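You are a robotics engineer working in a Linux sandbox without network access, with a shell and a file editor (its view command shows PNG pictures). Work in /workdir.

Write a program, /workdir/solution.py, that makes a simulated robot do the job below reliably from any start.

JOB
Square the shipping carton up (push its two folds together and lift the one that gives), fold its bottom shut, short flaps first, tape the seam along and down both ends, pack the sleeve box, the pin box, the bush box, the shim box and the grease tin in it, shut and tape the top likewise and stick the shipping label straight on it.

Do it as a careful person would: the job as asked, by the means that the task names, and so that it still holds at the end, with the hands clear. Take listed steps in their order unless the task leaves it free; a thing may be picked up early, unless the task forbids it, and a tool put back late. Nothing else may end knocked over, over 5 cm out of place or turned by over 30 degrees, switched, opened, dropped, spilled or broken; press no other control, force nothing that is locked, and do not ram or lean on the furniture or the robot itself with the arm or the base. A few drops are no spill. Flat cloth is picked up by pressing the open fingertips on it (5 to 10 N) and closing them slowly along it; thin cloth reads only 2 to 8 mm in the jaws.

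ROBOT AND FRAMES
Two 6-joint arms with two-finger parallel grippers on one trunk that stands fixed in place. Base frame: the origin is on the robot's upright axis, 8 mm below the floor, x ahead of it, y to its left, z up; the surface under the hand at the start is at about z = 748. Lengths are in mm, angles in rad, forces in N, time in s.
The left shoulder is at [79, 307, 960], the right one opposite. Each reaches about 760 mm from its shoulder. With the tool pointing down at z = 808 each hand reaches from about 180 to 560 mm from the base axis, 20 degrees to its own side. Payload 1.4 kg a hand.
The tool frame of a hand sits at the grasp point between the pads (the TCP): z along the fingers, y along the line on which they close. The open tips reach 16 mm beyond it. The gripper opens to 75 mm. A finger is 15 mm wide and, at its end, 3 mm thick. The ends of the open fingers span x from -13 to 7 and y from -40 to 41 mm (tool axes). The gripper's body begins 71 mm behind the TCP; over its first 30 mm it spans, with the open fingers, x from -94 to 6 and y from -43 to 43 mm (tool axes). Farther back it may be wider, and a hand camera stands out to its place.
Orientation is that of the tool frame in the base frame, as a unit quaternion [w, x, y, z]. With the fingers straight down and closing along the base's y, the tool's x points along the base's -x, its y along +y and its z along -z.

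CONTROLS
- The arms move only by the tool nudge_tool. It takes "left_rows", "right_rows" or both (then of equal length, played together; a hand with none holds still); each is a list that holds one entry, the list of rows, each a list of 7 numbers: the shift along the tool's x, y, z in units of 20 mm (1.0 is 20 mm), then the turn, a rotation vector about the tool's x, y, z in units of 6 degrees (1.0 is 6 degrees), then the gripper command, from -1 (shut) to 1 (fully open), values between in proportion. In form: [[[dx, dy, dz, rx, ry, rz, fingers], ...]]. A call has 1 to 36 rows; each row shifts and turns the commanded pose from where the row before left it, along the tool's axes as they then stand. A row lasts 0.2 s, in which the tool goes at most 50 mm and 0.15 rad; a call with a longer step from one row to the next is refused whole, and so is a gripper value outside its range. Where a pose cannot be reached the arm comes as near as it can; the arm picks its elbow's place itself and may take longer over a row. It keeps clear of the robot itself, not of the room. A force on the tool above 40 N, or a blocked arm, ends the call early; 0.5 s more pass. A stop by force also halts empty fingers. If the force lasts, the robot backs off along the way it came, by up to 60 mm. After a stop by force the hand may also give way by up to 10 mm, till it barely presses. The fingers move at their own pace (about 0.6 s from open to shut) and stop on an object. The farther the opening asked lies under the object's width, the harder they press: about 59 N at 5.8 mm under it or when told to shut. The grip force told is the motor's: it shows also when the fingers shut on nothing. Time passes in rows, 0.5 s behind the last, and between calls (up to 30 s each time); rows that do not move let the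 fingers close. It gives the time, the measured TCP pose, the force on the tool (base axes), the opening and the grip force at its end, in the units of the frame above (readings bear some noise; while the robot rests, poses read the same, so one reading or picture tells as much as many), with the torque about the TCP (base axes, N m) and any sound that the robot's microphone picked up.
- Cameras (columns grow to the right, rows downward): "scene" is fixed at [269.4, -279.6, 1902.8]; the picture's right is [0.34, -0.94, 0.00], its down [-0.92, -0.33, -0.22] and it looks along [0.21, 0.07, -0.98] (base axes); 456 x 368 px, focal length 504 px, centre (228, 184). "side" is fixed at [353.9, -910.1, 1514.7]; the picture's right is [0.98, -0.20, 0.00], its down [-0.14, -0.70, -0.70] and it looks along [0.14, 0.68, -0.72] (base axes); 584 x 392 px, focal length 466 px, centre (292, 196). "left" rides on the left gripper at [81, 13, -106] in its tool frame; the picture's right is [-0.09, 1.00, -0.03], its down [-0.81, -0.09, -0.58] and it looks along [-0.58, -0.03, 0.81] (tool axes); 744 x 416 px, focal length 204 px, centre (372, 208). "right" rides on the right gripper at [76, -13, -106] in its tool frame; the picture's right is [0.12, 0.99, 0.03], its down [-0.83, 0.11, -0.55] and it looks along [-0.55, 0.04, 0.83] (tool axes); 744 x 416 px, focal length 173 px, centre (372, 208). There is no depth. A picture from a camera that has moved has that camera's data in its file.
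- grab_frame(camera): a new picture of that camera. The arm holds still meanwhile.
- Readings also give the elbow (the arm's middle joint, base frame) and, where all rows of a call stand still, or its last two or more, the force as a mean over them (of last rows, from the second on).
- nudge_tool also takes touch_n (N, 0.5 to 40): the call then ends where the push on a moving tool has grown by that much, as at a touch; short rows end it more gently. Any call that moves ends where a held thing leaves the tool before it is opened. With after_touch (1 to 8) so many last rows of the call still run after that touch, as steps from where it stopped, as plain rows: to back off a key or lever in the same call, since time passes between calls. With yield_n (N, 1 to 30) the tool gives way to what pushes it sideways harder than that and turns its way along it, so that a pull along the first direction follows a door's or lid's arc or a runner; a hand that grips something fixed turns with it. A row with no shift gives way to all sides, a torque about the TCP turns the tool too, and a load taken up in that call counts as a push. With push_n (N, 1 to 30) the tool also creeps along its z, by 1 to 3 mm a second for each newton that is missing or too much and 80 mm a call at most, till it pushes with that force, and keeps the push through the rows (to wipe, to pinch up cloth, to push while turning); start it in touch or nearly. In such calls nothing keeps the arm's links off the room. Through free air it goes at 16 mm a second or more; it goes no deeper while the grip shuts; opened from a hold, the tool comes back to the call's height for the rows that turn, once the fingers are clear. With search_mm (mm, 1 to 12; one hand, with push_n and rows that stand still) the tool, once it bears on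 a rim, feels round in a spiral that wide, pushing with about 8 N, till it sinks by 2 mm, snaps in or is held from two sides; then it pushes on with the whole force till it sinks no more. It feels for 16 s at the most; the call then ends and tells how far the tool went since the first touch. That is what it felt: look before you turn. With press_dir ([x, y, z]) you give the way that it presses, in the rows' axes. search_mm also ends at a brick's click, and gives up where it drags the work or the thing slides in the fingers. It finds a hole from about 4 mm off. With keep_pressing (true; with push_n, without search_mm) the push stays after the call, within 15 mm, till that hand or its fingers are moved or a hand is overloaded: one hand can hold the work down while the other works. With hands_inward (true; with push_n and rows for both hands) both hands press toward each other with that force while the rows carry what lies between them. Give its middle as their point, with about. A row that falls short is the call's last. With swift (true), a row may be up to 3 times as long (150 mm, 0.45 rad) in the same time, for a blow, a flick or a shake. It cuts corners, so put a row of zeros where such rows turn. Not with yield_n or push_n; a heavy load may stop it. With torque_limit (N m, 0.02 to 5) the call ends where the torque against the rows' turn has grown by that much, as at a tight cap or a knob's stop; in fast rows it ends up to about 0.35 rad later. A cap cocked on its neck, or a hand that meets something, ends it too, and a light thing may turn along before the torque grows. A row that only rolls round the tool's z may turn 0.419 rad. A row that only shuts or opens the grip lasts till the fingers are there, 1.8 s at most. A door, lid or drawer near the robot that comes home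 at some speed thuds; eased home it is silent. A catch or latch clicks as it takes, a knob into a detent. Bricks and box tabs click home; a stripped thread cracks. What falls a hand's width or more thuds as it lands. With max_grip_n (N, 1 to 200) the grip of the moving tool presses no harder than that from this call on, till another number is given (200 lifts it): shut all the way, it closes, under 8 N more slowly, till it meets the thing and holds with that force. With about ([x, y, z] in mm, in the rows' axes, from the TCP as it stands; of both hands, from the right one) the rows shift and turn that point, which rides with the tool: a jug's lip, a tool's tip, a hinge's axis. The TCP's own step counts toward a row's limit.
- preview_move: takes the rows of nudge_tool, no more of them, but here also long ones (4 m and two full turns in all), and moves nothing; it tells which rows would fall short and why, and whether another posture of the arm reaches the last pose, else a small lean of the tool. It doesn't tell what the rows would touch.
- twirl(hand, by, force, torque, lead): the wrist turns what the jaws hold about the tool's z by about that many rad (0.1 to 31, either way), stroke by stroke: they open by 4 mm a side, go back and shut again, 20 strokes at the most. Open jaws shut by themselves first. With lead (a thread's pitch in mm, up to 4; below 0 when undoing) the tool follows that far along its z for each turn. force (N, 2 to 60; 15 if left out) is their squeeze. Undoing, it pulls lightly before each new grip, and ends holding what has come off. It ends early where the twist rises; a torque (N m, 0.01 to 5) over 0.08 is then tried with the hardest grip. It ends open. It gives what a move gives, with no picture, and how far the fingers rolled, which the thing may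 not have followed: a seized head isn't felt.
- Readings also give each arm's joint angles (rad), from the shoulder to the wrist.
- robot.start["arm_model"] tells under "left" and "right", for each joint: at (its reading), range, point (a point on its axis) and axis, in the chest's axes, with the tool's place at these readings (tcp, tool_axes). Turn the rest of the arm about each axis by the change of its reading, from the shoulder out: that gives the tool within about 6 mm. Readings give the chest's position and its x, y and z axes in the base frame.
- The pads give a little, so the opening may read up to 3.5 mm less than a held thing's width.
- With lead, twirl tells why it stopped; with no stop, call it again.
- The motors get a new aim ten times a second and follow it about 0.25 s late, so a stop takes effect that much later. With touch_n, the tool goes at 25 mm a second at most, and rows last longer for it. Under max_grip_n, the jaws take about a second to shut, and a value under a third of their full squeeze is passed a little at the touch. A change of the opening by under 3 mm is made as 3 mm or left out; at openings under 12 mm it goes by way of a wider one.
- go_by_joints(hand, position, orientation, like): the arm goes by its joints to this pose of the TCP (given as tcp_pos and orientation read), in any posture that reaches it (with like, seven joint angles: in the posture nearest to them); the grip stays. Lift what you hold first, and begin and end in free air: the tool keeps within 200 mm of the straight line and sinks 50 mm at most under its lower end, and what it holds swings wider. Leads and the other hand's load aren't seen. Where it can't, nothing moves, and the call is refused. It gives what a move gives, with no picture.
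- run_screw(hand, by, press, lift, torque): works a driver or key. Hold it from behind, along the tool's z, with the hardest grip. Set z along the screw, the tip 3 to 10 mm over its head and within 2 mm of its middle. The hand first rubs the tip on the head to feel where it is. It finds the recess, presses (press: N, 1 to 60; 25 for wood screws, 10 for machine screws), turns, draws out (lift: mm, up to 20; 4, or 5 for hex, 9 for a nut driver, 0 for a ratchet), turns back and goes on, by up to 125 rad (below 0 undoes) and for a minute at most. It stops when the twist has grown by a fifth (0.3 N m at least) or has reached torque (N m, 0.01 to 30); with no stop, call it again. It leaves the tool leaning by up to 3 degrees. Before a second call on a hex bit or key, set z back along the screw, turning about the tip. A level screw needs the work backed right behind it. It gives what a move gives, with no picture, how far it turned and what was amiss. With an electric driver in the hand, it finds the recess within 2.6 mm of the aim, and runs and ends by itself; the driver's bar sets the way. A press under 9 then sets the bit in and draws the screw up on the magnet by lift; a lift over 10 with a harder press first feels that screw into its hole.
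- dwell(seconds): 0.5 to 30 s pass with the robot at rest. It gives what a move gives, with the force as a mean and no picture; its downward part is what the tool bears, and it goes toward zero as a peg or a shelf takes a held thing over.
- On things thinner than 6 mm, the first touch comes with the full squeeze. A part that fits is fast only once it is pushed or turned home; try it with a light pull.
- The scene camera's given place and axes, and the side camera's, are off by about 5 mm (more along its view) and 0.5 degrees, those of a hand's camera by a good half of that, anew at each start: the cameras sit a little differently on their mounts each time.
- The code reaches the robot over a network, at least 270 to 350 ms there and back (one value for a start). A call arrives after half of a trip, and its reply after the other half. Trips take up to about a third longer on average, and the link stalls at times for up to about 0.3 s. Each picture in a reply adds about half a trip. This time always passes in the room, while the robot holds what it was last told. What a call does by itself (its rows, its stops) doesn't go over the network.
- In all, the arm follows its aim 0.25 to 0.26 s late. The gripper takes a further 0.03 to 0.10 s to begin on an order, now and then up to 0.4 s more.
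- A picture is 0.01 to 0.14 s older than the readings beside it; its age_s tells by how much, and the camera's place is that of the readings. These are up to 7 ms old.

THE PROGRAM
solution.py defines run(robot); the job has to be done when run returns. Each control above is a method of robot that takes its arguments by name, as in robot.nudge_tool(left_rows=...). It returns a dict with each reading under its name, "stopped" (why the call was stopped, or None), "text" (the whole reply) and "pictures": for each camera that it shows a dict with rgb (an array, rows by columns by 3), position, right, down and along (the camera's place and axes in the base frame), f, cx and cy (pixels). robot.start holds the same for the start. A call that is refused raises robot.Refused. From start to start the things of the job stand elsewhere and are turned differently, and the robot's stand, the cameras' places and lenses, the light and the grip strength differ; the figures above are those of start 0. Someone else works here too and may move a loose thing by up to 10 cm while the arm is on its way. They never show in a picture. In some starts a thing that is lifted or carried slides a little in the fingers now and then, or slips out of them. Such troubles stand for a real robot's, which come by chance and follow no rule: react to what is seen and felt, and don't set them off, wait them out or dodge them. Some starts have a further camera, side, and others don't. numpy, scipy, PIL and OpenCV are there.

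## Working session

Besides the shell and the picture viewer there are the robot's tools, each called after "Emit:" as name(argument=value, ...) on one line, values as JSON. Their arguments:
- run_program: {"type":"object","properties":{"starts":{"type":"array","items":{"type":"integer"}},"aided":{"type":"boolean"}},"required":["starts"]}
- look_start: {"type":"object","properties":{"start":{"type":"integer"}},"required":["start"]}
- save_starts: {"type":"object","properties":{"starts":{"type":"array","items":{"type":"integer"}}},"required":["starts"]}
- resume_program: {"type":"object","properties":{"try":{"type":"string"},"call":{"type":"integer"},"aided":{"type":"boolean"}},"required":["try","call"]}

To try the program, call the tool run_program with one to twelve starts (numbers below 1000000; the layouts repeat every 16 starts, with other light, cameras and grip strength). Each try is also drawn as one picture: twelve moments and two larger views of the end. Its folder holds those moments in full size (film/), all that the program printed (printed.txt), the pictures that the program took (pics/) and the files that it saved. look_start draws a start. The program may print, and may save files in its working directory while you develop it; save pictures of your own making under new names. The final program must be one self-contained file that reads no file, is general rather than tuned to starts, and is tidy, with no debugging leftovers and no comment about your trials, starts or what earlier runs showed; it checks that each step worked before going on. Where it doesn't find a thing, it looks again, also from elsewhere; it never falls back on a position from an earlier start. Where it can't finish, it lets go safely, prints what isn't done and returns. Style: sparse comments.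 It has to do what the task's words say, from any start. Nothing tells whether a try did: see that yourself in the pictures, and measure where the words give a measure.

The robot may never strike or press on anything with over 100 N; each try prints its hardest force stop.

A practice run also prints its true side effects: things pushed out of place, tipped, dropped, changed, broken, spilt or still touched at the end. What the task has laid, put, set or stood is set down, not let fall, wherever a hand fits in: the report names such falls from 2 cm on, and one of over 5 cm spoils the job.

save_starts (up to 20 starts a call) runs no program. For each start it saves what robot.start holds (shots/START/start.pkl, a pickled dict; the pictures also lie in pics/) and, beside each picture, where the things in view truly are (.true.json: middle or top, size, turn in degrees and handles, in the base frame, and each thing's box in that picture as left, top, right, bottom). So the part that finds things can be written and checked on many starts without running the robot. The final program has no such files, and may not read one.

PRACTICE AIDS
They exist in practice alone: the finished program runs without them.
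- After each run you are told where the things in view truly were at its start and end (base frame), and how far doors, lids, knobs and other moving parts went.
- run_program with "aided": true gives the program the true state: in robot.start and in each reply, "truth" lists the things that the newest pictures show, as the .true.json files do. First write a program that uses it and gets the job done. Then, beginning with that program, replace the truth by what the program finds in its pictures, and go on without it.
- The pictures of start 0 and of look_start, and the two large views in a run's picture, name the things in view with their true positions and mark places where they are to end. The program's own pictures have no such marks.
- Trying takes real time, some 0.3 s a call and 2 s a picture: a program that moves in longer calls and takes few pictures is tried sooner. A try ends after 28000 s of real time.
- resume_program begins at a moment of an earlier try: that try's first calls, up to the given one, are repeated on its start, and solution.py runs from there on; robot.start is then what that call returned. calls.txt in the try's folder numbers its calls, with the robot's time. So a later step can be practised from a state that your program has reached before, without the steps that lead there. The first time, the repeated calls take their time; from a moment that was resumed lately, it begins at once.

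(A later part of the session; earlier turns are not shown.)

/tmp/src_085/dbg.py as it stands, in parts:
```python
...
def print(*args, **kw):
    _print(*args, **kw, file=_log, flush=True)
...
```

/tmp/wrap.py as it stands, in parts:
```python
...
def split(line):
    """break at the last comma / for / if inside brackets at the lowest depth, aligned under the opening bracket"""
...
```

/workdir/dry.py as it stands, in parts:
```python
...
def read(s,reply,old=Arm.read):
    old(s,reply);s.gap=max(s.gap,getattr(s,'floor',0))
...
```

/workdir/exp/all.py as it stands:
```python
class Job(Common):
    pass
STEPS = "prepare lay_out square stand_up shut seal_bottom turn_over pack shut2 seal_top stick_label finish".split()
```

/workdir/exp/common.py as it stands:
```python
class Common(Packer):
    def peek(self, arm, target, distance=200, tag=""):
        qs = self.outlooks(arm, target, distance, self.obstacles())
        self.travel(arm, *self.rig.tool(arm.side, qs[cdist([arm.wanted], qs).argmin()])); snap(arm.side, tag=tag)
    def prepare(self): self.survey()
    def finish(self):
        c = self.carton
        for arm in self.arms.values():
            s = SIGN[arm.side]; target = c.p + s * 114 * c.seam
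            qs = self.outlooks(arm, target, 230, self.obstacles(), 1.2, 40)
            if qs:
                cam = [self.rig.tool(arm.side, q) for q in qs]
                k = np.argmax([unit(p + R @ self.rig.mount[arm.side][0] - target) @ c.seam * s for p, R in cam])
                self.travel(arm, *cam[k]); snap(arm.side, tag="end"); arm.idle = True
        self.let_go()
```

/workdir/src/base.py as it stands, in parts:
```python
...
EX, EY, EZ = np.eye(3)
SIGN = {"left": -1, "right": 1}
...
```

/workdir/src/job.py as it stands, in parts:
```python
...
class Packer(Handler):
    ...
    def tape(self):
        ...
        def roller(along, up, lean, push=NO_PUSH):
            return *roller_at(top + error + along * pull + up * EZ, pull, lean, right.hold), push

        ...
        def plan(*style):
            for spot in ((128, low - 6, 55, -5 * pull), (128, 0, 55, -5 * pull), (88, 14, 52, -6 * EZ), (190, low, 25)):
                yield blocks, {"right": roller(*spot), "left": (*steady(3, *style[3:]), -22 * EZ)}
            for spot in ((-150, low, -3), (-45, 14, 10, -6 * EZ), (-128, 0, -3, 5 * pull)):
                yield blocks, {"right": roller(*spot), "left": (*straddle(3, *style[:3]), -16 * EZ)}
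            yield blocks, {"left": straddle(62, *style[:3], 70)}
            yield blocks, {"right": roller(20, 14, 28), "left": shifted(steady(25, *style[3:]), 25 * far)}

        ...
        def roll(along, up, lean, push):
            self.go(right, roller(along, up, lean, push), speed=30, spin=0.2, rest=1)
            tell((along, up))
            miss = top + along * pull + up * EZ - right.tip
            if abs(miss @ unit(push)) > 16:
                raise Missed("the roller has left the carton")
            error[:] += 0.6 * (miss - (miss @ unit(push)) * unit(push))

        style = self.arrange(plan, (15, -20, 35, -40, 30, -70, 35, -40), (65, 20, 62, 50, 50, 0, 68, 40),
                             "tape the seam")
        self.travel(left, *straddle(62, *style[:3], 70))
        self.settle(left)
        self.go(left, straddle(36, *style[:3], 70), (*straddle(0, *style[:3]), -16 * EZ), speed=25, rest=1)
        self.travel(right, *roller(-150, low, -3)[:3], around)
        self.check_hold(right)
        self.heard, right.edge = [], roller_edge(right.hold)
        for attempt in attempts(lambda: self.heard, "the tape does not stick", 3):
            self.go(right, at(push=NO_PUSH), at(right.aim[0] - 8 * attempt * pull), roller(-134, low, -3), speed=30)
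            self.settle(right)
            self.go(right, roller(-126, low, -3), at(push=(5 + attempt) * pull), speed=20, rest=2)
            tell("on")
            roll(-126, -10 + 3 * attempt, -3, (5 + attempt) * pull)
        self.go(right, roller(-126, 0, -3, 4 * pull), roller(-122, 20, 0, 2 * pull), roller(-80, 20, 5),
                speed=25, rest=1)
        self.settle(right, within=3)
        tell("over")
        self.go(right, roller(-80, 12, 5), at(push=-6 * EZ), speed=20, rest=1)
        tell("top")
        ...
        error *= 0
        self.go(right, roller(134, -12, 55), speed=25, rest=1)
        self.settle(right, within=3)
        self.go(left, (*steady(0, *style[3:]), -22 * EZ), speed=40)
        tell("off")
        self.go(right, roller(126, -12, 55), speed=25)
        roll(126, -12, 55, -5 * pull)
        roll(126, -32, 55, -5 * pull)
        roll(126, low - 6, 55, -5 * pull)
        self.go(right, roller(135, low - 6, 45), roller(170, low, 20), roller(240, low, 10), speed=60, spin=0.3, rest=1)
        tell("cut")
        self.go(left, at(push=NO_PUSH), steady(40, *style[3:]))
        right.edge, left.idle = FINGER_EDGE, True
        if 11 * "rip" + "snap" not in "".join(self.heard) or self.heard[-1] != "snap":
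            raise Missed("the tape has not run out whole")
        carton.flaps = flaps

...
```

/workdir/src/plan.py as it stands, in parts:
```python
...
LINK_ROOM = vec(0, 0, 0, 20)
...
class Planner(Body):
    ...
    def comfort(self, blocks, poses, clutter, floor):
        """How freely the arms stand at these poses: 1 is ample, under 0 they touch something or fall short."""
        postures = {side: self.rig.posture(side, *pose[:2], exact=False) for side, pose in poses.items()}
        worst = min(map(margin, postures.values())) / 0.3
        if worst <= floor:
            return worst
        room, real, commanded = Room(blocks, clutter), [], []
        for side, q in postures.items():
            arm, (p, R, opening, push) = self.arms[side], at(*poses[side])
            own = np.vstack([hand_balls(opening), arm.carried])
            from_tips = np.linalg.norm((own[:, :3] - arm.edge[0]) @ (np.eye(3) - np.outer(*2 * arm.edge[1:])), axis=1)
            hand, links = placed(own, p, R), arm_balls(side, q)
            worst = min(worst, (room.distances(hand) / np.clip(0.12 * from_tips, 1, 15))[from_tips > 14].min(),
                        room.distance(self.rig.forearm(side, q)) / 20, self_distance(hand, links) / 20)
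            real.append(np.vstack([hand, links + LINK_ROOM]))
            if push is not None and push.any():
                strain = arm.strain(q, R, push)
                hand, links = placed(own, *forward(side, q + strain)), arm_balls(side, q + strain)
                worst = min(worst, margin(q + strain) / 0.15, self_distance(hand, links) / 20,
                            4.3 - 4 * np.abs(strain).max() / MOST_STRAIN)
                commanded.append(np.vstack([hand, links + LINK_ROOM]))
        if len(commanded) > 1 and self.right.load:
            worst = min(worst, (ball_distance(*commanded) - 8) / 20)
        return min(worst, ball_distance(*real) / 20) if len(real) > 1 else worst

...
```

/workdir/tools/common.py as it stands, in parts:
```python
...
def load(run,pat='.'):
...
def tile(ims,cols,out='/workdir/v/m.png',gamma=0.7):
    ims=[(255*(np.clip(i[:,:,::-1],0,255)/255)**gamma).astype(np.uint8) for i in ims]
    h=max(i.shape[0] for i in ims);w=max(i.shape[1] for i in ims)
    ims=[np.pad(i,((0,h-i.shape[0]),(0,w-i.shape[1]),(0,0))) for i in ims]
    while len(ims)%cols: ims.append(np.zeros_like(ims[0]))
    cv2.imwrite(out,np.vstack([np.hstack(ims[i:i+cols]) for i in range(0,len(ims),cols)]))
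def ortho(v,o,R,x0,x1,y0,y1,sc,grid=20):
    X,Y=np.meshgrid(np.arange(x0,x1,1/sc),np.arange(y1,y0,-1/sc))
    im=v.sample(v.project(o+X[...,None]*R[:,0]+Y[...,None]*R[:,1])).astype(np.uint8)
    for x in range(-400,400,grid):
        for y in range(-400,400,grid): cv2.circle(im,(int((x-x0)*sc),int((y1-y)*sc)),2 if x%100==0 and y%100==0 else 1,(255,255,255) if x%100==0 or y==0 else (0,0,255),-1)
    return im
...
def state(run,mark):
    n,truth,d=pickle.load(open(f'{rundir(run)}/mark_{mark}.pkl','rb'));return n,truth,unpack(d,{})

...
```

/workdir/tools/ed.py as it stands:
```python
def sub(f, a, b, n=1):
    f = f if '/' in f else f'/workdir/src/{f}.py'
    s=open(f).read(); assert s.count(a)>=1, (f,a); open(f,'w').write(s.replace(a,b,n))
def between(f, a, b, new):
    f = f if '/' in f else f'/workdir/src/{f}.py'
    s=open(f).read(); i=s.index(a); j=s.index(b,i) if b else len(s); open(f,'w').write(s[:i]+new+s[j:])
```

```bash
cd /workdir && cat > /tmp/e.py <<'E'
exec(open('/workdir/tools/ed.py').read())
sub('job','for spot in ((128, low - 6, 55, -5 * pull), (128, 0, 55, -5 * pull), (88, 14, 52, -6 * EZ), (190, low, 25)):',
 'for spot in ((128, -54, 55, -5 * pull), (128, 0, 55, -5 * pull), (88, 14, 52, -6 * EZ), (134, -12, 55),\n                         (190, low, 25)):')
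sub('job','for spot in ((-150, low, -3),','for spot in ((-150, -53, -3),')
sub('job','roller(-150, low, -3)[:3]','roller(-150, -53, -3)[:3]')
sub('job','roller(-134, low, -3)','roller(-134, -53, -3)')
sub('job','roller(-126, low, -3)','roller(-126, -53, -3)')
sub('job','roll(126, low - 6, 55, -5 * pull)','roll(126, -54, 55, -5 * pull)')
sub('job','roller(135, low - 6, 45)','roller(135, -54, 45)')
sub('plan','''                commanded.append(np.vstack([hand, links + LINK_ROOM]))''','''            commanded.append(np.vstack([hand, links + LINK_ROOM]))''')
E
python3 /tmp/e.py && export OMP_NUM_THREADS=1 && (for s in 100:69 100:80 100:84 99:78 98:51 98:61 99:73; do timeout 200 ./dry.py $s:shut2 --to=seal_top -v | grep '^tape the' | sed "s/^/top $s /" | cut -c1-170; done > /tmp/a.txt) & (export OMP_NUM_THREADS=1; cd /workdir; sleep 1; for s in 100:69 100:80 100:84 99:78 98:51 98:61 99:73; do timeout 200 ./dry.py $s:shut --to=seal_bottom -v | grep '^tape the' | sed "s/^/bot $s /" | cut -c1-170; done > /tmp/b.txt); wait; cat /tmp/a.txt /tmp/b.txt
```

```text
top 100:69 tape the seam [ 65.   -4.7  39.2  39.8  50.  -34.5  60.1 -40. ] 0.91 
top 100:80 tape the seam [ 65.   -7.2  46.2  50.   37.2 -46.2  66.9 -40. ] 0.91 
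top 100:84 tape the seam [ 55.6   7.   43.   50.   49.6 -33.9  61.1 -40. ] 0.96 
top 99:78 tape the seam [ 53.2  16.9  37.7  50.   41.  -40.3  66.1 -40. ] 0.75 
top 98:51 tape the seam [ 53.4  15.8  59.4  50.   42.1 -37.8  64.  -19.3] 0.48 0.48 0r J3 | 0.85 3r J3 | 0.92 1r J3
top 98:61 tape the seam [ 60.4  12.8  35.9  50.   46.  -38.5  61.  -40. ] 0.93 
top 99:73 tape the seam [ 49.4 -20.   51.4  47.9  44.7 -36.   58.7 -40. ] 0.93 
bot 100:69 tape the seam [ 56.5  -5.4  53.6  44.5  46.  -46.3  68.  -40. ] 0.97 
bot 100:80 tape the seam [ 38.2  -0.3  45.8  50.   45.2 -48.   68.  -40. ] 0.93 
bot 100:84 tape the seam [ 38.4   9.1  53.9  50.   50.  -37.5  65.  -40. ] 0.91 
bot 99:78 tape the seam [ 15.   19.9  62.   50.   50.  -42.9  68.  -40. ] 0.93 
bot 98:51 tape the seam [ 65.   19.2  62.   50.   38.8 -37.1  67.  -40. ] 0.92 
bot 98:61 tape the seam [ 65.  -16.3  40.8  50.   49.9 -43.8  67.8 -40. ] 0.92 
bot 99:73 tape the seam [ 55.2  -4.9  44.4  22.3  49.9 -41.5  67.8 -40. ] 0.93 
```

```bash
cd /workdir && grep -c 'os.environ' src/job.py; ./build.py exp/all.py
```

```text
0
```

Emit:
run_program(starts=[86,90,92,83,94], aided=true)

```text
start 86: the program ran to its end; ended at 1771 s after 768 calls; force stops 0; side effects: none; picture: runs/101_start86/film.png
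truly, at the start (base frame, mm): shipping carton middle [510.0, -92.0, 750.0], turned -80.0 degrees; sleeve box middle [406.0, 142.0, 762.0], turned -83.0 degrees; shipping carton inside top [469.0, -99.0, 826.0], turned -80.0 degrees; pin box middle [507.0, 183.0, 762.0], turned 64.0 degrees; bush box middle [390.0, 277.0, 764.0], turned 160.0 degrees; shim box middle [563.0, 117.0, 761.0], turned 174.0 degrees; grease tin middle [547.0, 291.0, 763.0], turned 33.0 degrees; shipping label middle [667.0, 138.0, 823.0], turned -92.0 degrees; shipping carton left bottom flap middle [423.0, -72.0, 756.0], turned to 0.0 degrees (shut 90.0, open 0.0); shipping carton front bottom flap middle [426.0, -107.0, 750.0], turned to 0.0 degrees (shut 90.0, open 0.0); shipping carton back bottom flap middle [453.0, -255.0, 759.0], turned to 0.0 degrees (shut 90.0, open 0.0); shipping carton left wall middle [504.0, -57.0, 756.0], turned to 2.0 degrees (shut 90.0, open 0.0); shipping carton right bottom flap middle [463.0, -289.0, 752.0], turned to -0.0 degrees (shut 90.0, open 0.0); shipping carton back wall middle [538.0, -239.0, 759.0], turned to 178.0 degrees (shut 90.0, open 0.0); shipping carton right wall middle [544.0, -274.0, 752.0], turned to 2.0 degrees (shut 90.0, open 0.0); shipping carton left top flap middle [585.0, -42.0, 756.0], turned to 0.0 degrees (shut 90.0, open 0.0)
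truly, at the end (base frame, mm): shipping carton middle [521.0, -163.0, 798.0], turned -51.0 degrees; shipping carton inside top [462.0, -212.0, 756.0], turned -51.0 degrees; pin box middle [495.0, -254.0, 769.0], turned -48.0 degrees; bush box middle [426.0, -165.0, 800.0], turned -49.0 degrees; shim box middle [504.0, -263.0, 797.0], turned 131.0 degrees; shipping label middle [491.0, -186.0, 848.0], turned -141.0 degrees; shipping carton back top flap middle [431.0, -235.0, 846.0], turned to 90.1 degrees (shut 90.0, open 0.0); shipping carton back wall middle [402.0, -259.0, 798.0], turned to 89.4 degrees (shut 90.0, open 0.0); shipping carton right top flap middle [509.0, -268.0, 842.0], turned to 90.0 degrees (shut 90.0, open 0.0); shipping carton left top flap middle [414.0, -155.0, 842.0], turned to 90.0 degrees (shut 90.0, open 0.0); shipping carton right wall middle [532.0, -298.0, 798.0], turned to 90.6 degrees (shut 90.0, open 0.0); shipping carton back bottom flap middle [431.0, -235.0, 750.0], turned to 90.0 degrees (shut 90.0, open 0.0); shipping carton front top flap middle [492.0, -187.0, 846.0], turned to 90.3 degrees (shut 90.0, open 0.0); red tape gun middle [537.0, -495.0, 777.0], turned -21.0 degrees; shipping carton right bottom flap middle [509.0, -268.0, 753.0], turned to 89.7 degrees (shut 90.0, open 0.0); shipping carton left wall middle [390.0, -125.0, 798.0], turned to 90.6 degrees (shut 90.0, open 0.0)
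truly, parts that move: shipping carton left bottom flap turns from 90 (shut) to 0 (open) degrees: 0 at the start, 0 to 153.6 on the way, 89.7 at the end; shipping carton front bottom flap turns from 90 (shut) to 0 (open) degrees: 0 at the start, 0 to 90.4 on the way, 90 at the end; shipping carton back bottom flap turns from 90 (shut) to 0 (open) degrees: 0 at the start, -1.8 to 90.4 on the way, 90 at the end; shipping carton left wall turns from 90 (shut) to 0 (open) degrees: 2 at the start, 2 to 117.8 on the way, 90.6 at the end; shipping carton right bottom flap turns from 90 (shut) to 0 (open) degrees: -0 at the start, -0 to 151 on the way, 89.7 at the end; shipping carton back wall turns from 90 (shut) to 0 (open) degrees: 178 at the start, 45 to 178 on the way, 89.4 at the end; shipping carton right wall turns from 90 (shut) to 0 (open) degrees: 2 at the start, 2 to 135 on the way, 90.6 at the end; shipping carton left top flap turns from 90 (shut) to 0 (open) degrees: 0 at the start, -1.5 to 104.1 on the way, 90 at the end

start 90: the program ran to its end; ended at 363 s after 163 calls; force stops 0; side effects: order carton front bottom is still touched; picture: runs/101_start90/film.png
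truly, at the start (base frame, mm): shipping carton middle [459.0, -211.0, 747.0], turned -78.0 degrees; sleeve box middle [384.0, 128.0, 759.0], turned -108.0 degrees; shipping carton inside top [418.0, -220.0, 823.0], turned -78.0 degrees; pin box middle [414.0, 221.0, 759.0], turned -4.0 degrees; bush box middle [375.0, -12.0, 761.0], turned 80.0 degrees; shim box middle [562.0, 192.0, 758.0], turned -158.0 degrees; grease tin middle [514.0, -18.0, 761.0], turned -13.0 degrees; shipping label middle [599.0, 51.0, 820.0], turned -91.0 degrees; shipping carton left bottom flap middle [371.0, -194.0, 753.0], turned to 0.0 degrees (shut 90.0, open 0.0); shipping carton front bottom flap middle [375.0, -229.0, 747.0], turned to 0.0 degrees (shut 90.0, open 0.0); shipping carton left wall middle [452.0, -176.0, 753.0], turned to 2.0 degrees (shut 90.0, open 0.0); shipping carton left top flap middle [533.0, -159.0, 753.0], turned to 0.0 degrees (shut 90.0, open 0.0); shipping carton back bottom flap middle [407.0, -375.0, 756.0], turned to 0.0 degrees (shut 90.0, open 0.0); shipping carton front top flap middle [544.0, -192.0, 747.0], turned to 0.0 degrees (shut 90.0, open 0.0); shipping carton back wall middle [491.0, -357.0, 756.0], turned to 178.0 degrees (shut 90.0, open 0.0); shipping carton back top flap middle [576.0, -339.0, 756.0], turned to 0.0 degrees (shut 90.0, open 0.0)
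truly, at the end (base frame, mm): shipping carton middle [472.0, -213.0, 747.0], turned -76.0 degrees; sleeve box middle [384.0, 128.0, 759.0], turned -108.0 degrees; shipping carton inside top [431.0, -223.0, 823.0], turned -76.0 degrees; pin box middle [414.0, 221.0, 759.0], turned -4.0 degrees; bush box middle [345.0, 296.0, 761.0], turned -164.0 degrees; shim box middle [562.0, 192.0, 758.0], turned -158.0 degrees; grease tin middle [506.0, 252.0, 761.0], turned 14.0 degrees; shipping label middle [599.0, 51.0, 820.0], turned -91.0 degrees; shipping carton front bottom flap middle [388.0, -233.0, 747.0], turned to -0.0 degrees (shut 90.0, open 0.0); shipping carton left bottom flap middle [381.0, -189.0, 786.0], turned to 0.4 degrees (shut 90.0, open 0.0); shipping carton left wall middle [461.0, -169.0, 786.0], turned to 28.6 degrees (shut 90.0, open 0.0); shipping carton back bottom flap middle [419.0, -361.0, 822.0], turned to 0.0 degrees (shut 90.0, open 0.0); shipping carton right bottom flap middle [433.0, -404.0, 783.0], turned to -0.0 degrees (shut 90.0, open 0.0); shipping carton back wall middle [503.0, -341.0, 822.0], turned to 151.4 degrees (shut 90.0, open 0.0); shipping carton front top flap middle [556.0, -193.0, 747.0], turned to 0.0 degrees (shut 90.0, open 0.0); shipping carton left top flap middle [541.0, -150.0, 786.0], turned to 0.0 degrees (shut 90.0, open 0.0)
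truly, parts that move: shipping carton left bottom flap turns from 90 (shut) to 0 (open) degrees: 0 at the start, 0 to 0.6 on the way, 0.4 at the end; shipping carton front bottom flap turns from 90 (shut) to 0 (open) degrees: 0 at the start, -0.1 to 0 on the way, -0 at the end; shipping carton left wall turns from 90 (shut) to 0 (open) degrees: 2 at the start, 2 to 76.4 on the way, 28.6 at the end; shipping carton left top flap turns from 90 (shut) to 0 (open) degrees: 0 at the start, 0 to 0 on the way, 0 at the end; shipping carton back bottom flap turns from 90 (shut) to 0 (open) degrees: 0 at the start, 0 to 0 on the way, 0 at the end; shipping carton front top flap turns from 90 (shut) to 0 (open) degrees: 0 at the start, 0 to 0 on the way, 0 at the end; shipping carton back wall turns from 90 (shut) to 0 (open) degrees: 178 at the start, 103.6 to 178 on the way, 151.4 at the end; shipping carton back top flap turns from 90 (shut) to 0 (open) degrees: 0 at the start, 0 to 0 on the way, 0 at the end

start 92: the program ran to its end; ended at 1904 s after 889 calls; force stops 0; side effects: none; picture: runs/101_start92/film.png
truly, at the start (base frame, mm): shipping carton middle [515.0, -272.0, 741.0], turned -108.0 degrees; sleeve box middle [403.0, -51.0, 754.0], turned -31.0 degrees; shipping carton inside top [475.0, -259.0, 818.0], turned -108.0 degrees; pin box middle [361.0, 77.0, 754.0], turned 43.0 degrees; bush box middle [452.0, 43.0, 757.0], turned -81.0 degrees; shim box middle [524.0, 59.0, 753.0], turned 9.0 degrees; grease tin middle [633.0, -161.0, 754.0], turned 27.0 degrees; shipping label middle [605.0, -46.0, 815.0], turned -94.0 degrees; shipping carton front bottom flap middle [433.0, -245.0, 741.0], turned to 0.0 degrees (shut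 90.0, open 0.0); shipping carton left bottom flap middle [447.0, -213.0, 748.0], turned to 0.0 degrees (shut 90.0, open 0.0); shipping carton back bottom flap middle [386.0, -388.0, 750.0], turned to 0.0 degrees (shut 90.0, open 0.0); shipping carton right bottom flap middle [379.0, -422.0, 744.0], turned to -0.0 degrees (shut 90.0, open 0.0); shipping carton left wall middle [526.0, -239.0, 748.0], turned to 2.0 degrees (shut 90.0, open 0.0); shipping carton back wall middle [468.0, -414.0, 750.0], turned to 178.0 degrees (shut 90.0, open 0.0); shipping carton right wall middle [457.0, -448.0, 744.0], turned to 2.0 degrees (shut 90.0, open 0.0); shipping carton left top flap middle [604.0, -264.0, 748.0], turned to 0.0 degrees (shut 90.0, open 0.0)
truly, at the end (base frame, mm): shipping carton middle [522.0, -196.0, 789.0], turned -50.0 degrees; sleeve box middle [430.0, -212.0, 761.0], turned -52.0 degrees; shipping carton inside top [464.0, -246.0, 747.0], turned -50.0 degrees; pin box middle [497.0, -290.0, 762.0], turned -50.0 degrees; bush box middle [419.0, -203.0, 793.0], turned -52.0 degrees; shim box middle [502.0, -293.0, 790.0], turned -48.0 degrees; grease tin middle [459.0, -250.0, 791.0], turned 151.0 degrees; shipping label middle [489.0, -228.0, 840.0], turned -139.0 degrees; shipping carton back top flap middle [435.0, -272.0, 838.0], turned to 90.1 degrees (shut 90.0, open 0.0); shipping carton back wall middle [406.0, -297.0, 789.0], turned to 90.6 degrees (shut 90.0, open 0.0); shipping carton right top flap middle [511.0, -303.0, 834.0], turned to 90.0 degrees (shut 90.0, open 0.0); shipping carton left top flap middle [416.0, -190.0, 834.0], turned to 90.0 degrees (shut 90.0, open 0.0); shipping carton back bottom flap middle [435.0, -272.0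, 741.0], turned to 90.0 degrees (shut 90.0, open 0.0); shipping carton front top flap middle [493.0, -221.0, 837.0], turned to 90.3 degrees (shut 90.0, open 0.0); shipping carton right wall middle [536.0, -332.0, 789.0], turned to 89.4 degrees (shut 90.0, open 0.0); shipping carton left wall middle [391.0, -162.0, 789.0], turned to 89.4 degrees (shut 90.0, open 0.0)
truly, parts that move: shipping carton front bottom flap turns from 90 (shut) to 0 (open) degrees: 0 at the start, -0.4 to 90.4 on the way, 90 at the end; shipping carton left bottom flap turns from 90 (shut) to 0 (open) degrees: 0 at the start, 0 to 152.6 on the way, 89.7 at the end; shipping carton back bottom flap turns from 90 (shut) to 0 (open) degrees: 0 at the start, -1.3 to 90.4 on the way, 90 at the end; shipping carton right bottom flap turns from 90 (shut) to 0 (open) degrees: -0 at the start, -1.4 to 150.8 on the way, 89.7 at the end; shipping carton left wall turns from 90 (shut) to 0 (open) degrees: 2 at the start, 2 to 92.4 on the way, 89.4 at the end; shipping carton back wall turns from 90 (shut) to 0 (open) degrees: 178 at the start, 45 to 178 on the way, 90.6 at the end; shipping carton right wall turns from 90 (shut) to 0 (open) degrees: 2 at the start, 2 to 135 on the way, 89.4 at the end; shipping carton left top flap turns from 90 (shut) to 0 (open) degrees: 0 at the start, -0.2 to 106.7 on the way, 90 at the end

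start 83: the program ran to its end; ended at 1657 s after 744 calls; force stops 0; side effects: order label is still touched; picture: runs/101_start83/film.png
truly, at the start (base frame, mm): shipping carton middle [474.0, -289.0, 747.0], turned -96.0 degrees; sleeve box middle [374.0, -108.0, 758.0], turned 51.0 degrees; shipping carton inside top [432.0, -285.0, 824.0], turned -96.0 degrees; pin box middle [400.0, 45.0, 758.0], turned 171.0 degrees; bush box middle [559.0, 117.0, 760.0], turned -34.0 degrees; shim box middle [371.0, 155.0, 757.0], turned -122.0 degrees; grease tin middle [493.0, 14.0, 760.0], turned -44.0 degrees; shipping label middle [621.0, -55.0, 820.0], turned -68.0 degrees; shipping carton left bottom flap middle [395.0, -246.0, 753.0], turned to 0.0 degrees (shut 90.0, open 0.0); shipping carton front bottom flap middle [388.0, -280.0, 747.0], turned to 0.0 degrees (shut 90.0, open 0.0); shipping carton left wall middle [477.0, -254.0, 753.0], turned to 2.0 degrees (shut 90.0, open 0.0); shipping carton back bottom flap middle [373.0, -429.0, 756.0], turned to 0.0 degrees (shut 90.0, open 0.0); shipping carton back wall middle [459.0, -438.0, 756.0], turned to 178.0 degrees (shut 90.0, open 0.0); shipping carton left top flap middle [559.0, -262.0, 753.0], turned to 0.0 degrees (shut 90.0, open 0.0); shipping carton front top flap middle [559.0, -297.0, 747.0], turned to 0.0 degrees (shut 90.0, open 0.0); shipping carton back top flap middle [545.0, -446.0, 756.0], turned to 0.0 degrees (shut 90.0, open 0.0)
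truly, at the end (base frame, mm): shipping carton middle [523.0, -211.0, 795.0], turned -48.0 degrees; sleeve box middle [434.0, -232.0, 765.0], turned -49.0 degrees; shipping carton inside top [465.0, -262.0, 753.0], turned -48.0 degrees; pin box middle [492.0, -299.0, 765.0], turned -47.0 degrees; bush box middle [425.0, -222.0, 793.0], turned -48.0 degrees; shim box middle [503.0, -315.0, 791.0], turned 132.0 degrees; grease tin middle [460.0, -267.0, 793.0], turned 95.0 degrees; shipping label middle [594.0, -63.0, 895.0], turned -67.0 degrees; shipping carton back top flap middle [437.0, -289.0, 843.0], turned to 90.2 degrees (shut 90.0, open 0.0); shipping carton back wall middle [409.0, -315.0, 795.0], turned to 90.7 degrees (shut 90.0, open 0.0); shipping carton right top flap middle [514.0, -318.0, 839.0], turned to 90.0 degrees (shut 90.0, open 0.0); shipping carton left top flap middle [417.0, -208.0, 839.0], turned to 90.0 degrees (shut 90.0, open 0.0); shipping carton front top flap middle [494.0, -237.0, 843.0], turned to 90.3 degrees (shut 90.0, open 0.0); shipping carton back bottom flap middle [437.0, -289.0, 747.0], turned to 90.0 degrees (shut 90.0, open 0.0); label feeder middle [645.0, -46.0, 783.0], turned -67.0 degrees; shipping carton left wall middle [392.0, -179.0, 795.0], turned to 89.3 degrees (shut 90.0, open 0.0)
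truly, parts that move: shipping carton left bottom flap turns from 90 (shut) to 0 (open) degrees: 0 at the start, -0.5 to 153 on the way, 89.7 at the end; shipping carton front bottom flap turns from 90 (shut) to 0 (open) degrees: 0 at the start, -2.2 to 90.4 on the way, 90 at the end; shipping carton left wall turns from 90 (shut) to 0 (open) degrees: 2 at the start, 2 to 135 on the way, 89.3 at the end; shipping carton back bottom flap turns from 90 (shut) to 0 (open) degrees: 0 at the start, -2.3 to 90.4 on the way, 90 at the end; shipping carton back wall turns from 90 (shut) to 0 (open) degrees: 178 at the start, 45 to 178 on the way, 90.7 at the end; shipping carton left top flap turns from 90 (shut) to 0 (open) degrees: 0 at the start, -1.5 to 106 on the way, 90 at the end; shipping carton front top flap turns from 90 (shut) to 0 (open) degrees: 0 at the start, -0.5 to 90.3 on the way, 90.3 at the end; shipping carton back top flap turns from 90 (shut) to 0 (open) degrees: 0 at the start, -1.1 to 90.3 on the way, 90.2 at the end

start 94: the program ran to its end; ended at 2205 s after 987 calls; force stops 0; side effects: order carton front top is still touched; order gun is still touched; picture: runs/101_start94/film.png
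truly, at the start (base frame, mm): sleeve box middle [386.0, 37.0, 746.0], turned 12.0 degrees; shipping carton inside top [521.0, -104.0, 809.0], turned -139.0 degrees; pin box middle [517.0, 218.0, 746.0], turned 42.0 degrees; bush box middle [377.0, -60.0, 748.0], turned -61.0 degrees; shim box middle [374.0, 175.0, 745.0], turned 177.0 degrees; grease tin middle [551.0, 60.0, 745.0], turned -4.0 degrees; shipping label middle [691.0, 65.0, 806.0], turned -81.0 degrees; shipping carton back bottom flap middle [379.0, -169.0, 742.0], turned to 0.0 degrees (shut 90.0, open 0.0); shipping carton right bottom flap middle [355.0, -195.0, 735.0], turned to -0.0 degrees (shut 90.0, open 0.0); shipping carton back wall middle [436.0, -234.0, 742.0], turned to 178.0 degrees (shut 90.0, open 0.0); shipping carton right wall middle [409.0, -257.0, 735.0], turned to 2.0 degrees (shut 90.0, open 0.0); shipping carton front bottom flap middle [492.0, -70.0, 733.0], turned to 0.0 degrees (shut 90.0, open 0.0); shipping carton left bottom flap middle [521.0, -50.0, 739.0], turned to 0.0 degrees (shut 90.0, open 0.0); shipping carton right top flap middle [463.0, -319.0, 735.0], turned to -0.0 degrees (shut 90.0, open 0.0); shipping carton back top flap middle [492.0, -299.0, 742.0], turned to 0.0 degrees (shut 90.0, open 0.0); shipping carton left wall middle [575.0, -113.0, 739.0], turned to 2.0 degrees (shut 90.0, open 0.0)
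truly, at the end (base frame, mm): shipping carton middle [501.0, -164.0, 781.0], turned -51.0 degrees; sleeve box middle [408.0, -176.0, 753.0], turned 129.0 degrees; shipping carton inside top [442.0, -213.0, 739.0], turned -51.0 degrees; pin box middle [476.0, -259.0, 753.0], turned -50.0 degrees; bush box middle [405.0, -168.0, 785.0], turned -53.0 degrees; shim box middle [477.0, -265.0, 782.0], turned -50.0 degrees; grease tin middle [440.0, -220.0, 782.0], turned 94.0 degrees; shipping label middle [691.0, 65.0, 806.0], turned -81.0 degrees; shipping carton front top flap middle [471.0, -188.0, 829.0], turned to 90.3 degrees (shut 90.0, open 0.0); shipping carton left top flap middle [394.0, -156.0, 825.0], turned to 90.0 degrees (shut 90.0, open 0.0); red tape gun middle [307.0, -63.0, 957.0], turned -54.0 degrees; shipping carton left wall middle [370.0, -126.0, 781.0], turned to 90.3 degrees (shut 90.0, open 0.0); shipping carton back top flap middle [411.0, -237.0, 829.0], turned to 90.2 degrees (shut 90.0, open 0.0); shipping carton left bottom flap middle [394.0, -156.0, 736.0], turned to 89.7 degrees (shut 90.0, open 0.0); shipping carton front bottom flap middle [471.0, -188.0, 733.0], turned to 90.0 degrees (shut 90.0, open 0.0); shipping carton right top flap middle [488.0, -269.0, 825.0], turned to 90.0 degrees (shut 90.0, open 0.0)
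truly, parts that move: shipping carton back bottom flap turns from 90 (shut) to 0 (open) degrees: 0 at the start, -1.1 to 90.4 on the way, 90 at the end; shipping carton right bottom flap turns from 90 (shut) to 0 (open) degrees: -0 at the start, -0 to 152.9 on the way, 89.7 at the end; shipping carton back wall turns from 90 (shut) to 0 (open) degrees: 178 at the start, 45 to 178 on the way, 89.7 at the end; shipping carton right wall turns from 90 (shut) to 0 (open) degrees: 2 at the start, 2 to 135 on the way, 90.3 at the end; shipping carton front bottom flap turns from 90 (shut) to 0 (open) degrees: 0 at the start, -1.2 to 90.4 on the way, 90 at the end; shipping carton left bottom flap turns from 90 (shut) to 0 (open) degrees: 0 at the start, 0 to 152.9 on the way, 89.7 at the end; shipping carton right top flap turns from 90 (shut) to 0 (open) degrees: -0 at the start, -1.3 to 101.5 on the way, 90 at the end; shipping carton back top flap turns from 90 (shut) to 0 (open) degrees: 0 at the start, -0.3 to 90.3 on the way, 90.2 at the end
```

```bash
cd /workdir; echo "## 90"; tail -22 runs/101_start90/log.txt | cut -c1-210; echo "## 83"; tail -9 runs/101_start83/log.txt | cut -c1-230; for s in 86 92; do echo "## $s"; grep -E 'MISSED|FAIL|SHORT|STOP|ASTRAY|SLIPPED|again|^label' runs/101_start$s/log.txt | cut -c1-140; done
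```

```text
## 90
  pin 6.295809561662622 [-2.6  1.4  2.4] w=2.0 in [418, -220, 823, -78]
pin0 [2.1 6.3 6.5]
  pin 11.841555449527618 [-0.2 -1.8  7.5] w=2.0 in [419, -220, 823, -78]
step 10.6
pin0 [2.3 3.6 4.3]
  pin 12.57581984434546 [-0.8 -4.7  8. ] w=2.0 in [423, -224, 823, -77]
step 9.6
pin0 [-1.8  3.9 -2.3]
  pin 7.382570054869689 [-2.4 -1.3  2.6] w=2.0 in [428, -225, 823, -78]
step 2.7
scoop1 [ 8.9  0.9 -1.8] w=2.0 in [429, -225, 823, -78]
   8 0.5 [13.7  0.2  0.4] w=9.5 in [429, -225, 823, -78]
   18 0.7 [18.   0.5 -8.6] w=14.7 in [429, -225, 823, -78]
   31 -0.3 [24.5  4.9 -8.5] w=25.3 in [430, -223, 823, -77]
   49 -0.3 [22.   5.9 -4.6] w=42.8 in [431, -223, 823, -76]
   72 -0.3 [13.4  3.2 -6.1] w=66.6 in [431, -223, 823, -76]
   80 -0.3 [11.7  3.5 -4.1] w=76.3 in [431, -223, 823, -76]
watch [ 487.9 -281.4  786.1] [ 14.6 -11.1] 1.3 28.2 [ 0. -0.  0.  0.] [0.9, 0.87, 0.86, 0.87, 0.87, 0.23] w=28.6 in [431, -223, 823, -76] tilt 0
square the carton [ -2.8  43.5 -25.  -36.   34.  -30.  -20. ] 0.42 0.42 1r J4 | 0.80 4r ball[4, -41, -3]@[473, -411, 875] | 0.80 4r J4
  pin 4.220035142041411 [-0.4 -1.7 -1.6] w=28.6 in [431, -223, 823, -76] tilt 0
FAIL square ['square:1594', 'push_over:1638', 'travel:833'] Failure('the right arm does not reach [ 494. -465.  837.]')
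== fail call 163 t 363 
## 83
  guesses [[0.47, 0.24], [0.45, 0.02], [0.45, 0.02], [0.59, 0.54], [0.44, 0.03], [0.47, 0.25]]
  tape gun [ 448.4 -698.7    6.1] 0.59 0.54 1.000
watch [ 448.4 -276.5  797.8] [-2.1 -0.1] 0.2 89.3 [88. 90. 88. 90.] [0.91, 0.88, 0.78] w=89.3 in [465, -262, 753, -48] tilt 90
== seal_top call 731 t 1625 .(snap)...............(snap).(snap)
stick the label on [ 68.1 -34.1  -0.6  10.5  30.  -28.3] 0.34 0.34 1l J6 | 0.38 3l J6 | 0.39 2l ball[88, 14, -120]@[423, -139, 870]
  hover 0.89 [-3.2 -0.7  0. ]
  bare 0.65 0.3
FAIL stick_label ['stick_label:2198', 'repeat:1314', 'stick:2173', 'travel:833'] Failure('the left arm does not reach [ 471. -234.  976.]')
== fail call 744 t 1656 
## 86
label 0.78 [  2.8   2.1 -99.9] -0.1
## 92
ASTRAY tape gun
MISSED the fingers do not get round the tape gun
label 0.83 [ -2.5  -2.3 -99.9] -0.2
```

```bash
cd /workdir && sed -n '/== shut2/,$p' runs/101_start94/log.txt | sed -E 's/ tilt 90//' | cut -c1-190 | tail -75
```

```text
  put [ 2.7 -5.6  4. ]
watch [ 447.1 -211.5  788.7] [-0.8  0.2] 0.1 90.2 [51. 88. 51. 88.] [0.66, 0.63] w=90.4 in [441, -212, 739, -51]
take the tape gun [180.] 1.0 
  hover 0.74 [ 2.  -2.4  0. ]
  down [-1.9 -0.7 -0.8]
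  took -0.2 [-1.4  0.6 -3.2] [-12.    7.   25.9] tilt 1
tape the seam [ 55.9  -0.6  35.   50.   46.6 -37.5  67.1 -40. ] 0.9 
  seat [-1.   4.5 -0. ] 0.76
  on [-119.9  -57.    -1.4]  in [441, -212, 739, -51] ['heard: rip']
  (-126, -10) [-118.1  -15.7   -1.8]  in [441, -212, 739, -51] ['heard: snap, rip, rip']
  over [-81.5  22.6   1.1]  in [441, -212, 739, -51] []
  top [-73.5   5.5  -6.3]  in [441, -212, 739, -51] []
  (-80, 12) [-78.3   5.6  -0.7]  in [441, -212, 739, -51] ['heard: rip']
  (-45, 12) [-54.1   4.7   1.8]  in [441, -212, 739, -51] ['heard: rip']
  (0, 12) [-2.3  4.2 -0.9]  in [441, -212, 739, -51] ['heard: rip, rip, rip']
  (50, 12) [47.8  4.5 -1.2]  in [441, -212, 739, -51] ['heard: rip, rip, rip']
  (88, 12) [86.4  4.1 -3.4]  in [441, -212, 739, -51] ['heard: rip, rip']
  105 [104.3   3.8  -1.7]  in [441, -212, 739, -51] ['heard: rip']
  112 [125.9  -9.5   3.5]  in [441, -212, 739, -51] []
  off [131.6 -12.8  -1.6]  in [441, -212, 739, -51] []
  (126, -12) [111.3   2.8   1.3]  in [442, -212, 739, -51] ['heard: rip']
  (126, -32) [ 65.9   4.8 -37.6]  in [442, -212, 739, -51] []
MISSED the roller has left the carton
move the tape gun [31.  0.  0.  0.  0.  0.] 0.92 
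SHORT 865  row 6 (row 6: the arm would meet the robot's body; short by 5.0 mm and 0.0 rad)
travel again right True 57 40
  seat [-0.   0.8 -0.1] 0.57
  put [ 4.5 -5.9  3. ]
watch [ 448.3 -211.3  788.7] [1.3 0.2] 0.1 90.2 [51. 88. 51. 88.] [0.72, 0.69] w=90.3 in [442, -212, 739, -51]
take the tape gun [180.] 1.0 
  hover 0.72 [ 3.1 -2.3  0. ]
  down [-1.5  1.1 -2.6]
  took -0.2 [-0.4  3.3 -3.9] [-13.5   5.3  23.9] tilt 1
tape the seam [ 55.9  -0.6  35.   50.   46.6 -37.5  67.1 -40. ] 0.9 
  seat [-1.2  3.9  1. ] 0.74
  on [-119.4  -54.2   -0.9]  in [442, -212, 739, -51] ['heard: rip']
  (-126, -10) [-117.8  -14.6   -1.1]  in [442, -212, 739, -51] ['heard: rip']
  over [-76.7  20.3  -0.1]  in [442, -212, 739, -51] []
  top [-73.5   5.   -7.1]  in [442, -212, 739, -51] ['heard: rip']
  (-80, 12) [-77.8   4.5  -4.7]  in [442, -212, 739, -51] []
  (-45, 12) [-50.4   5.1   1. ]  in [442, -212, 739, -51] ['heard: rip']
  (0, 12) [-1.   4.8 -0.6]  in [442, -212, 739, -51] ['heard: rip, rip']
  (50, 12) [50.5  4.4 -2.1]  in [442, -212, 739, -51] ['heard: rip, rip, rip']
  (88, 12) [85.9  3.9 -2. ]  in [442, -212, 739, -51] ['heard: rip, rip']
  105 [104.2   3.8  -1.7]  in [442, -212, 739, -51] ['heard: rip']
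  112 [125.2  -7.9   3.4]  in [442, -212, 739, -51] []
  off [137.  -15.2  -0.3]  in [442, -212, 739, -51] []
  (126, -12) [ 92.7   6.9 -18.9]  in [442, -212, 739, -51] ['heard: rip']
MISSED the roller has left the carton
move the tape gun [31.  0.  0.  0.  0.  0.] 0.92 
  seat [-0.2  4.2  0.9] 0.62
  put [ 3.  -2.8  4. ]
watch [ 447.1 -212.1  788.7] [-1.2 -0.9] -0.1 90.3 [51. 88. 51. 88.] [0.68, 0.67] w=90.3 in [442, -212, 739, -51]
take the tape gun [180.] 1.0 
  hover 0.71 [2.6 1.3 0. ]
  down [-3.8  1.8 -3.6]
  took -0.2 [ 3.4 -0.4  5.5] [-13.9   6.9  21.2] tilt 1
tape the seam [ 65.   20.   47.6  50.   50.  -41.7  66.1 -40. ] 0.9 
  seat [1.9 1.2 0.9] 0.77
  on [-118.9  -55.7   -0.9]  in [442, -213, 739, -51] ['heard: rip, snap, rip']
  (-126, -10) [-117.5  -13.2   -0.7]  in [442, -213, 739, -51] ['heard: rip']
  over [-77.8  19.8  -0.8]  in [442, -213, 739, -51] []
  top [-73.5   4.3  -8. ]  in [442, -213, 739, -51] ['heard: rip']
  (-80, 12) [-77.9   3.3  -3. ]  in [442, -213, 739, -51] []
  (-45, 12) [-51.    4.3   0.2]  in [442, -213, 739, -51] ['heard: rip']
  (0, 12) [-0.8  3.7 -1.3]  in [442, -213, 739, -51] ['heard: rip, rip']
  (50, 12) [51.7  3.7 -2. ]  in [442, -213, 739, -51] ['heard: rip, rip, rip']
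  (88, 12) [86.4  3.4 -2.4]  in [442, -213, 739, -51] ['heard: rip, rip']
  105 [104.8   3.1  -1.6]  in [442, -213, 739, -51] ['heard: rip']
  112 [124.5 -11.3   0. ]  in [442, -213, 739, -51] []
  off [136.1 -15.7  -1.6]  in [442, -213, 739, -51] []
  (126, -12) [ 92.3   5.8 -21.5]  in [442, -213, 739, -51] []
MISSED the roller has left the carton
FAIL seal_top ['seal_top:2240', 'repeat:1319'] Failure(Missed('the roller has left the carton'))
== fail call 987 t 2205 .(snap).............(snap).(snap)...............(snap).(snap)...............(snap)..............(snap).(snap).............
```

```bash
cd /workdir; for d in runs/098* runs/099* runs/100* runs/101*; do echo "$(basename $d | sed 's/_start/:/'): $(grep -E '^  (\(88, 12\)|off|\(126, -12\)|\(126, -32\)) ' $d/log.txt | sed -E 's/^  \(88.*\) \[ *([-0-9.]+) +([-0-9.]+) +([-0-9.]+) *\].*/| top\2/; s/^  [^[]*\[ *([-0-9]+)[.0-9]* +([-0-9]+)[.0-9]* +([-0-9]+)[.0-9]* *\].*/\1,\2,\3/' | tr '\n' ' ')"; done | cut -c1-260; sed -n '/== shut2/,$p' runs/101_start94/log.txt | sed -E 's/ tilt 90//' | cut -c1-150 | sed -n 4,24p
```

```text
098:51: | top9.5 139,-16,0 119,-9,-5 119,-29,-2 | top7.4 136,-14,1 119,-9,-6 118,-29,-3 
098:56: | top8.8 136,-14,1 120,-8,0 119,-28,-0 | top10.1 138,-14,-0 121,-8,-2 119,-29,-3 
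098:61: | top7.9 136,-13,1 117,-9,-6 117,-27,-4 | top10.4 139,-15,-1 120,-10,-5 120,-31,-3 
098:63: | top8.7 134,-15,1 124,-11,2 125,-30,3 | top10.4 133,-12,-0 121,-12,0 121,-31,0 
099:65: | top6.2 137,-15,1 117,-6,-4 118,-30,-2 | top8.9 139,-15,-1 120,-10,-5 120,-30,-2 
099:69: 
099:73: | top8.5 135,-12,0 96,2,-18 | top8.5 137,-15,0 117,-9,-4 117,-27,-1 | top8.3 136,-15,-0 117,-11,-6 117,-29,-1 
099:75: | top7.1 137,-17,0 116,-10,-6 116,-29,-4 | top8.9 138,-16,-1 118,-12,-10 118,-29,-3 
099:78: | top10.2 133,-12,-0 122,-6,-0 121,-27,-0 | top9.4 134,-12,0 123,-5,2 122,-27,-0 
100:69: | top11.3 137,-13,1 123,-8,-1 123,-28,-1 | top8. 136,-13,0 118,-9,-4 118,-29,-1 
100:80: | top10.7 139,-13,1 119,-6,-0 119,-26,-0 | top9.6 139,-14,-0 121,-7,-2 121,-27,-1 
100:82: | top6.8 133,-12,-1 118,-9,-3 118,-27,-0 | top5.6 136,-14,-1 119,-9,-3 119,-28,-2 
100:84: | top7.5 136,-15,-0 118,-11,-5 118,-27,-1 | top8.9 137,-15,0 122,-13,-3 122,-30,0 
100:87: | top9.5 138,-16,-0 119,-8,-3 118,-28,-2 | top8.4 136,-15,-1 120,-9,-1 121,-29,-1 
101:83: | top8.2 136,-13,0 118,-9,-4 118,-30,-3 | top10.1 137,-12,1 119,-10,-4 120,-29,-3 
101:86: | top7.7 135,-11,0 119,-7,-3 119,-29,-1 | top4.6 137,-13,1 118,-8,-6 118,-29,-4 
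101:90: 
101:92: | top7.3 135,-13,-0 119,-6,-3 120,-29,-2 | top8.5 136,-11,1 120,-8,-3 120,-29,-3 
101:94: | top5.5 138,-13,2 125,-10,3 125,-28,2 | top4.4 132,-10,-0 93,6,-17 | top3.7 133,-11,-0 86,7,-22 | top4.1 131,-12,-1 111,2,1 65,4,-37 | top3.9 137,-15,-0 92,6,-18 | top3.4 136,-15,-1 92,5,-21 
watch [ 447.3 -211.8  788.8] [-4.7  3.2] -0.2 90.8 [51. 88. 51. 88.] [0.88, 0.85, 0.85] w=90.4 in [441, -212, 739, -51]
take the tape gun [180.] 1.0 
  hover 0.64 [-0.1  1.4  0. ]
  down [-1.7  0.9 -5.2]
  took -0.2 [-0.4  1.5 -3. ] [-13.3   6.4  22.3] tilt 0
tape the seam [ 54.6  19.6  40.   50.   50.  -37.3  68.  -40. ] 0.91 
  seat [-1.1  2.9  0.9] 0.77
  on [-118.3  -58.6   -4.3]  in [441, -212, 739, -51] ['heard: rip']
  (-126, -10) [-117.9  -16.2   -3.7]  in [441, -212, 739, -51] ['heard: snap, rip, rip']
  over [-79.1  21.5   1.2]  in [441, -212, 739, -51] []
  top [-74.6   4.7  -5.8]  in [441, -212, 739, -51] ['heard: rip']
  (-80, 12) [-79.4   4.7  -0.7]  in [441, -212, 739, -51] []
  (-45, 12) [-54.8   4.9   1. ]  in [441, -212, 739, -51] ['heard: rip']
  (0, 12) [-2.2  5.1 -0.9]  in [441, -212, 739, -51] ['heard: rip, rip']
  (50, 12) [51.4  4.9 -1.7]  in [441, -212, 739, -51] ['heard: rip, rip']
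  (88, 12) [85.4  4.4 -4.4]  in [441, -212, 739, -51] ['heard: rip, rip']
  105 [104.3   4.1  -2.7]  in [441, -212, 739, -51] ['heard: rip']
  112 [124.4  -6.2   3.2]  in [441, -212, 739, -51] []
  off [132.9 -10.2  -0.6]  in [441, -212, 739, -51] []
  (126, -12) [ 93.3   6.5 -17.7]  in [441, -212, 739, -51] ['heard: rip']
MISSED the roller has left the carton
```

```bash
cd /workdir && for d in runs/099_start7[58] runs/100_start8[02] runs/101*; do echo "$(basename $d | sed 's/_start/:/'): $(grep -E '^== seal' $d/log.txt | cut -d' ' -f7 | tr '\n' ' ') $(grep -E '^  (on|\(-126)' $d/log.txt | sed -E 's/^  [^[]*\[ *([-0-9]+)[.0-9]* +([-0-9]+)[.0-9]* .*tilt 90 (.*)/\2\3/; s/heard: //' | tr -d "'" | tr '\n' ' ')"; done | cut -c1-250; grep -n -B1 -A3 'snap' src/dbg.py | sed -n '1,1p'; python3 - <<'E'
import re
for r in ('101_start83','100_start82'):
    t=open(f'/workdir/runs/{r}/text.txt').read()
    print(r,[l[:60] for l in t.split('\n') if 'snap' in l])
E
head -c 600 runs/101_start83/text.txt
```

```text
099:75: ...............(snap) ................(snap)  -58[] -12[rip] -46[rip] -15[rip] 
099:78: ...............(snap) ..............(snap)  -52[] -10[rip] -41[rip] -10[rip] 
100:80: .............(snap) ................(snap).(snap)  -51[] -10[rip] -42[rip] -12[rip] 
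100:82: .................(snap) ...............(snap)  -51[rip] -9[rip] -42[rip] -16[rip] 
101:83: ..............(snap) .(snap)...............(snap).(snap)  -58[] -10[rip] -60[rip] -17[snap, rip, rip] 
101:86: ...............(snap) ..(snap)................(snap)  -56[] -9[rip, rip] -64[rip] -18[rip, snap, rip, rip] 
101:90:  
101:92: ...............(snap) .(snap)...............(snap).(snap)  -57[] -9[rip] -58[rip] -15[snap, rip, rip] 
101:94: ................(snap)  -52[] -14[rip, rip] -58[rip] -16[snap, rip, rip] -57[rip] -15[snap, rip, rip] -57[rip] -15[snap, rip, rip] -54[rip] -14[rip] -55[rip, snap, rip] -13[rip] 
30-        return call
101_start83 ['314 time_s: 730.2 | right joints allow a turn about the tool', '686 time_s: 1527.2 | right joints allow a turn about the too', '709 time_s: 1579.3 | right joints allow a turn about the too', '710 time_s: 1583.5 | right joints allow a turn about the too']
100_start82 ['234 time_s: 578.1 | right joints allow a turn about the tool', '633 time_s: 1474.2 | right joints allow a turn about the too']
1 time_s: 2.9 | left joints allow a turn about the tool's z of: [2.618, -1.745] | right joints allow a turn about the tool's z of: [2.443, -1.745] LAG [[-4, -20, 10, -6, 9, 1], [-1, -20, 21, -14, -8, 3]]
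4 time_s: 6.2 | left joints allow a turn about the tool's z of: [2.269, -2.094] | right joints allow a turn about the tool's z of: [2.094, -2.094] LAG [[-2, 14, -3, -4, -5, -11], [-2, 12, -3, -7, 11, -1]]
7 time_s: 9.5 | left joints allow a turn about the tool's z of: [1.92, -2.269] | right joints allow a turn about the tool's z of: [1.745, -2.443] LAG [[-4, -12, -1, 6, -11, -10], [-14, -13, 8
```

```bash
cd /workdir && cat tools/ends.py
```

```text
#!/usr/bin/env python3
"""ends.py RUN : rectified end walls"""
exec(open('/workdir/tools/common.py').read())
ims=[]
for d in sorted(glob.glob('/workdir/runs/%03d_*/mark_finish.pkl'%int(sys.argv[1]))):
    r=d.split('/')[3].replace('_start',':');c=state(r,'finish')[2].carton
    for v in load(r,'end'):
        s=SIGN[v.name];im=ortho(v,c.p+s*114*c.seam,np.c_[s*c.ahead,EZ,s*c.seam],-95,95,-65,65,1.8,25).copy()
        cv2.putText(im,r[4:]+v.name,(5,15),0,.5,(255,255,255));ims.append(im)
tile(ims,4)
```

```bash
cd /workdir && cat > tools/ends.py <<'E'
#!/usr/bin/env python3
"""ends.py RUN:START... : rectified end walls, colour stretched"""
exec(open('/workdir/tools/common.py').read())
ims=[]
for r in sys.argv[1:]:
    c=state(r,'finish')[2].carton
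    for v in load(r,'end'):
        im=ortho(v,c.p+s0*0 if 0 else c.p+SIGN[v.name]*112*c.seam,np.c_[SIGN[v.name]*c.ahead,EZ,SIGN[v.name]*c.seam],-65,65,-62,62,2.2,10000).astype(np.float32)
        core=im[40:-40,20:-20].reshape(-1,3);m=np.median(core,0)
        im=np.clip(128+(im-m)*(330/m.mean()),0,255).astype(np.uint8).copy()
        for z in (-50,-25,0,25,50): cv2.line(im,(0,int((62-z)*2.2)),(12,int((62-z)*2.2)),(255,0,0),2)
        cv2.putText(im,r+v.name,(25,15),0,.5,(255,255,0));ims.append(im)
tile(ims,4,gamma=1)
E
python3 tools/ends.py 100:69 100:82 100:84 100:87 101:86 101:92
```

```text
(no output)
```

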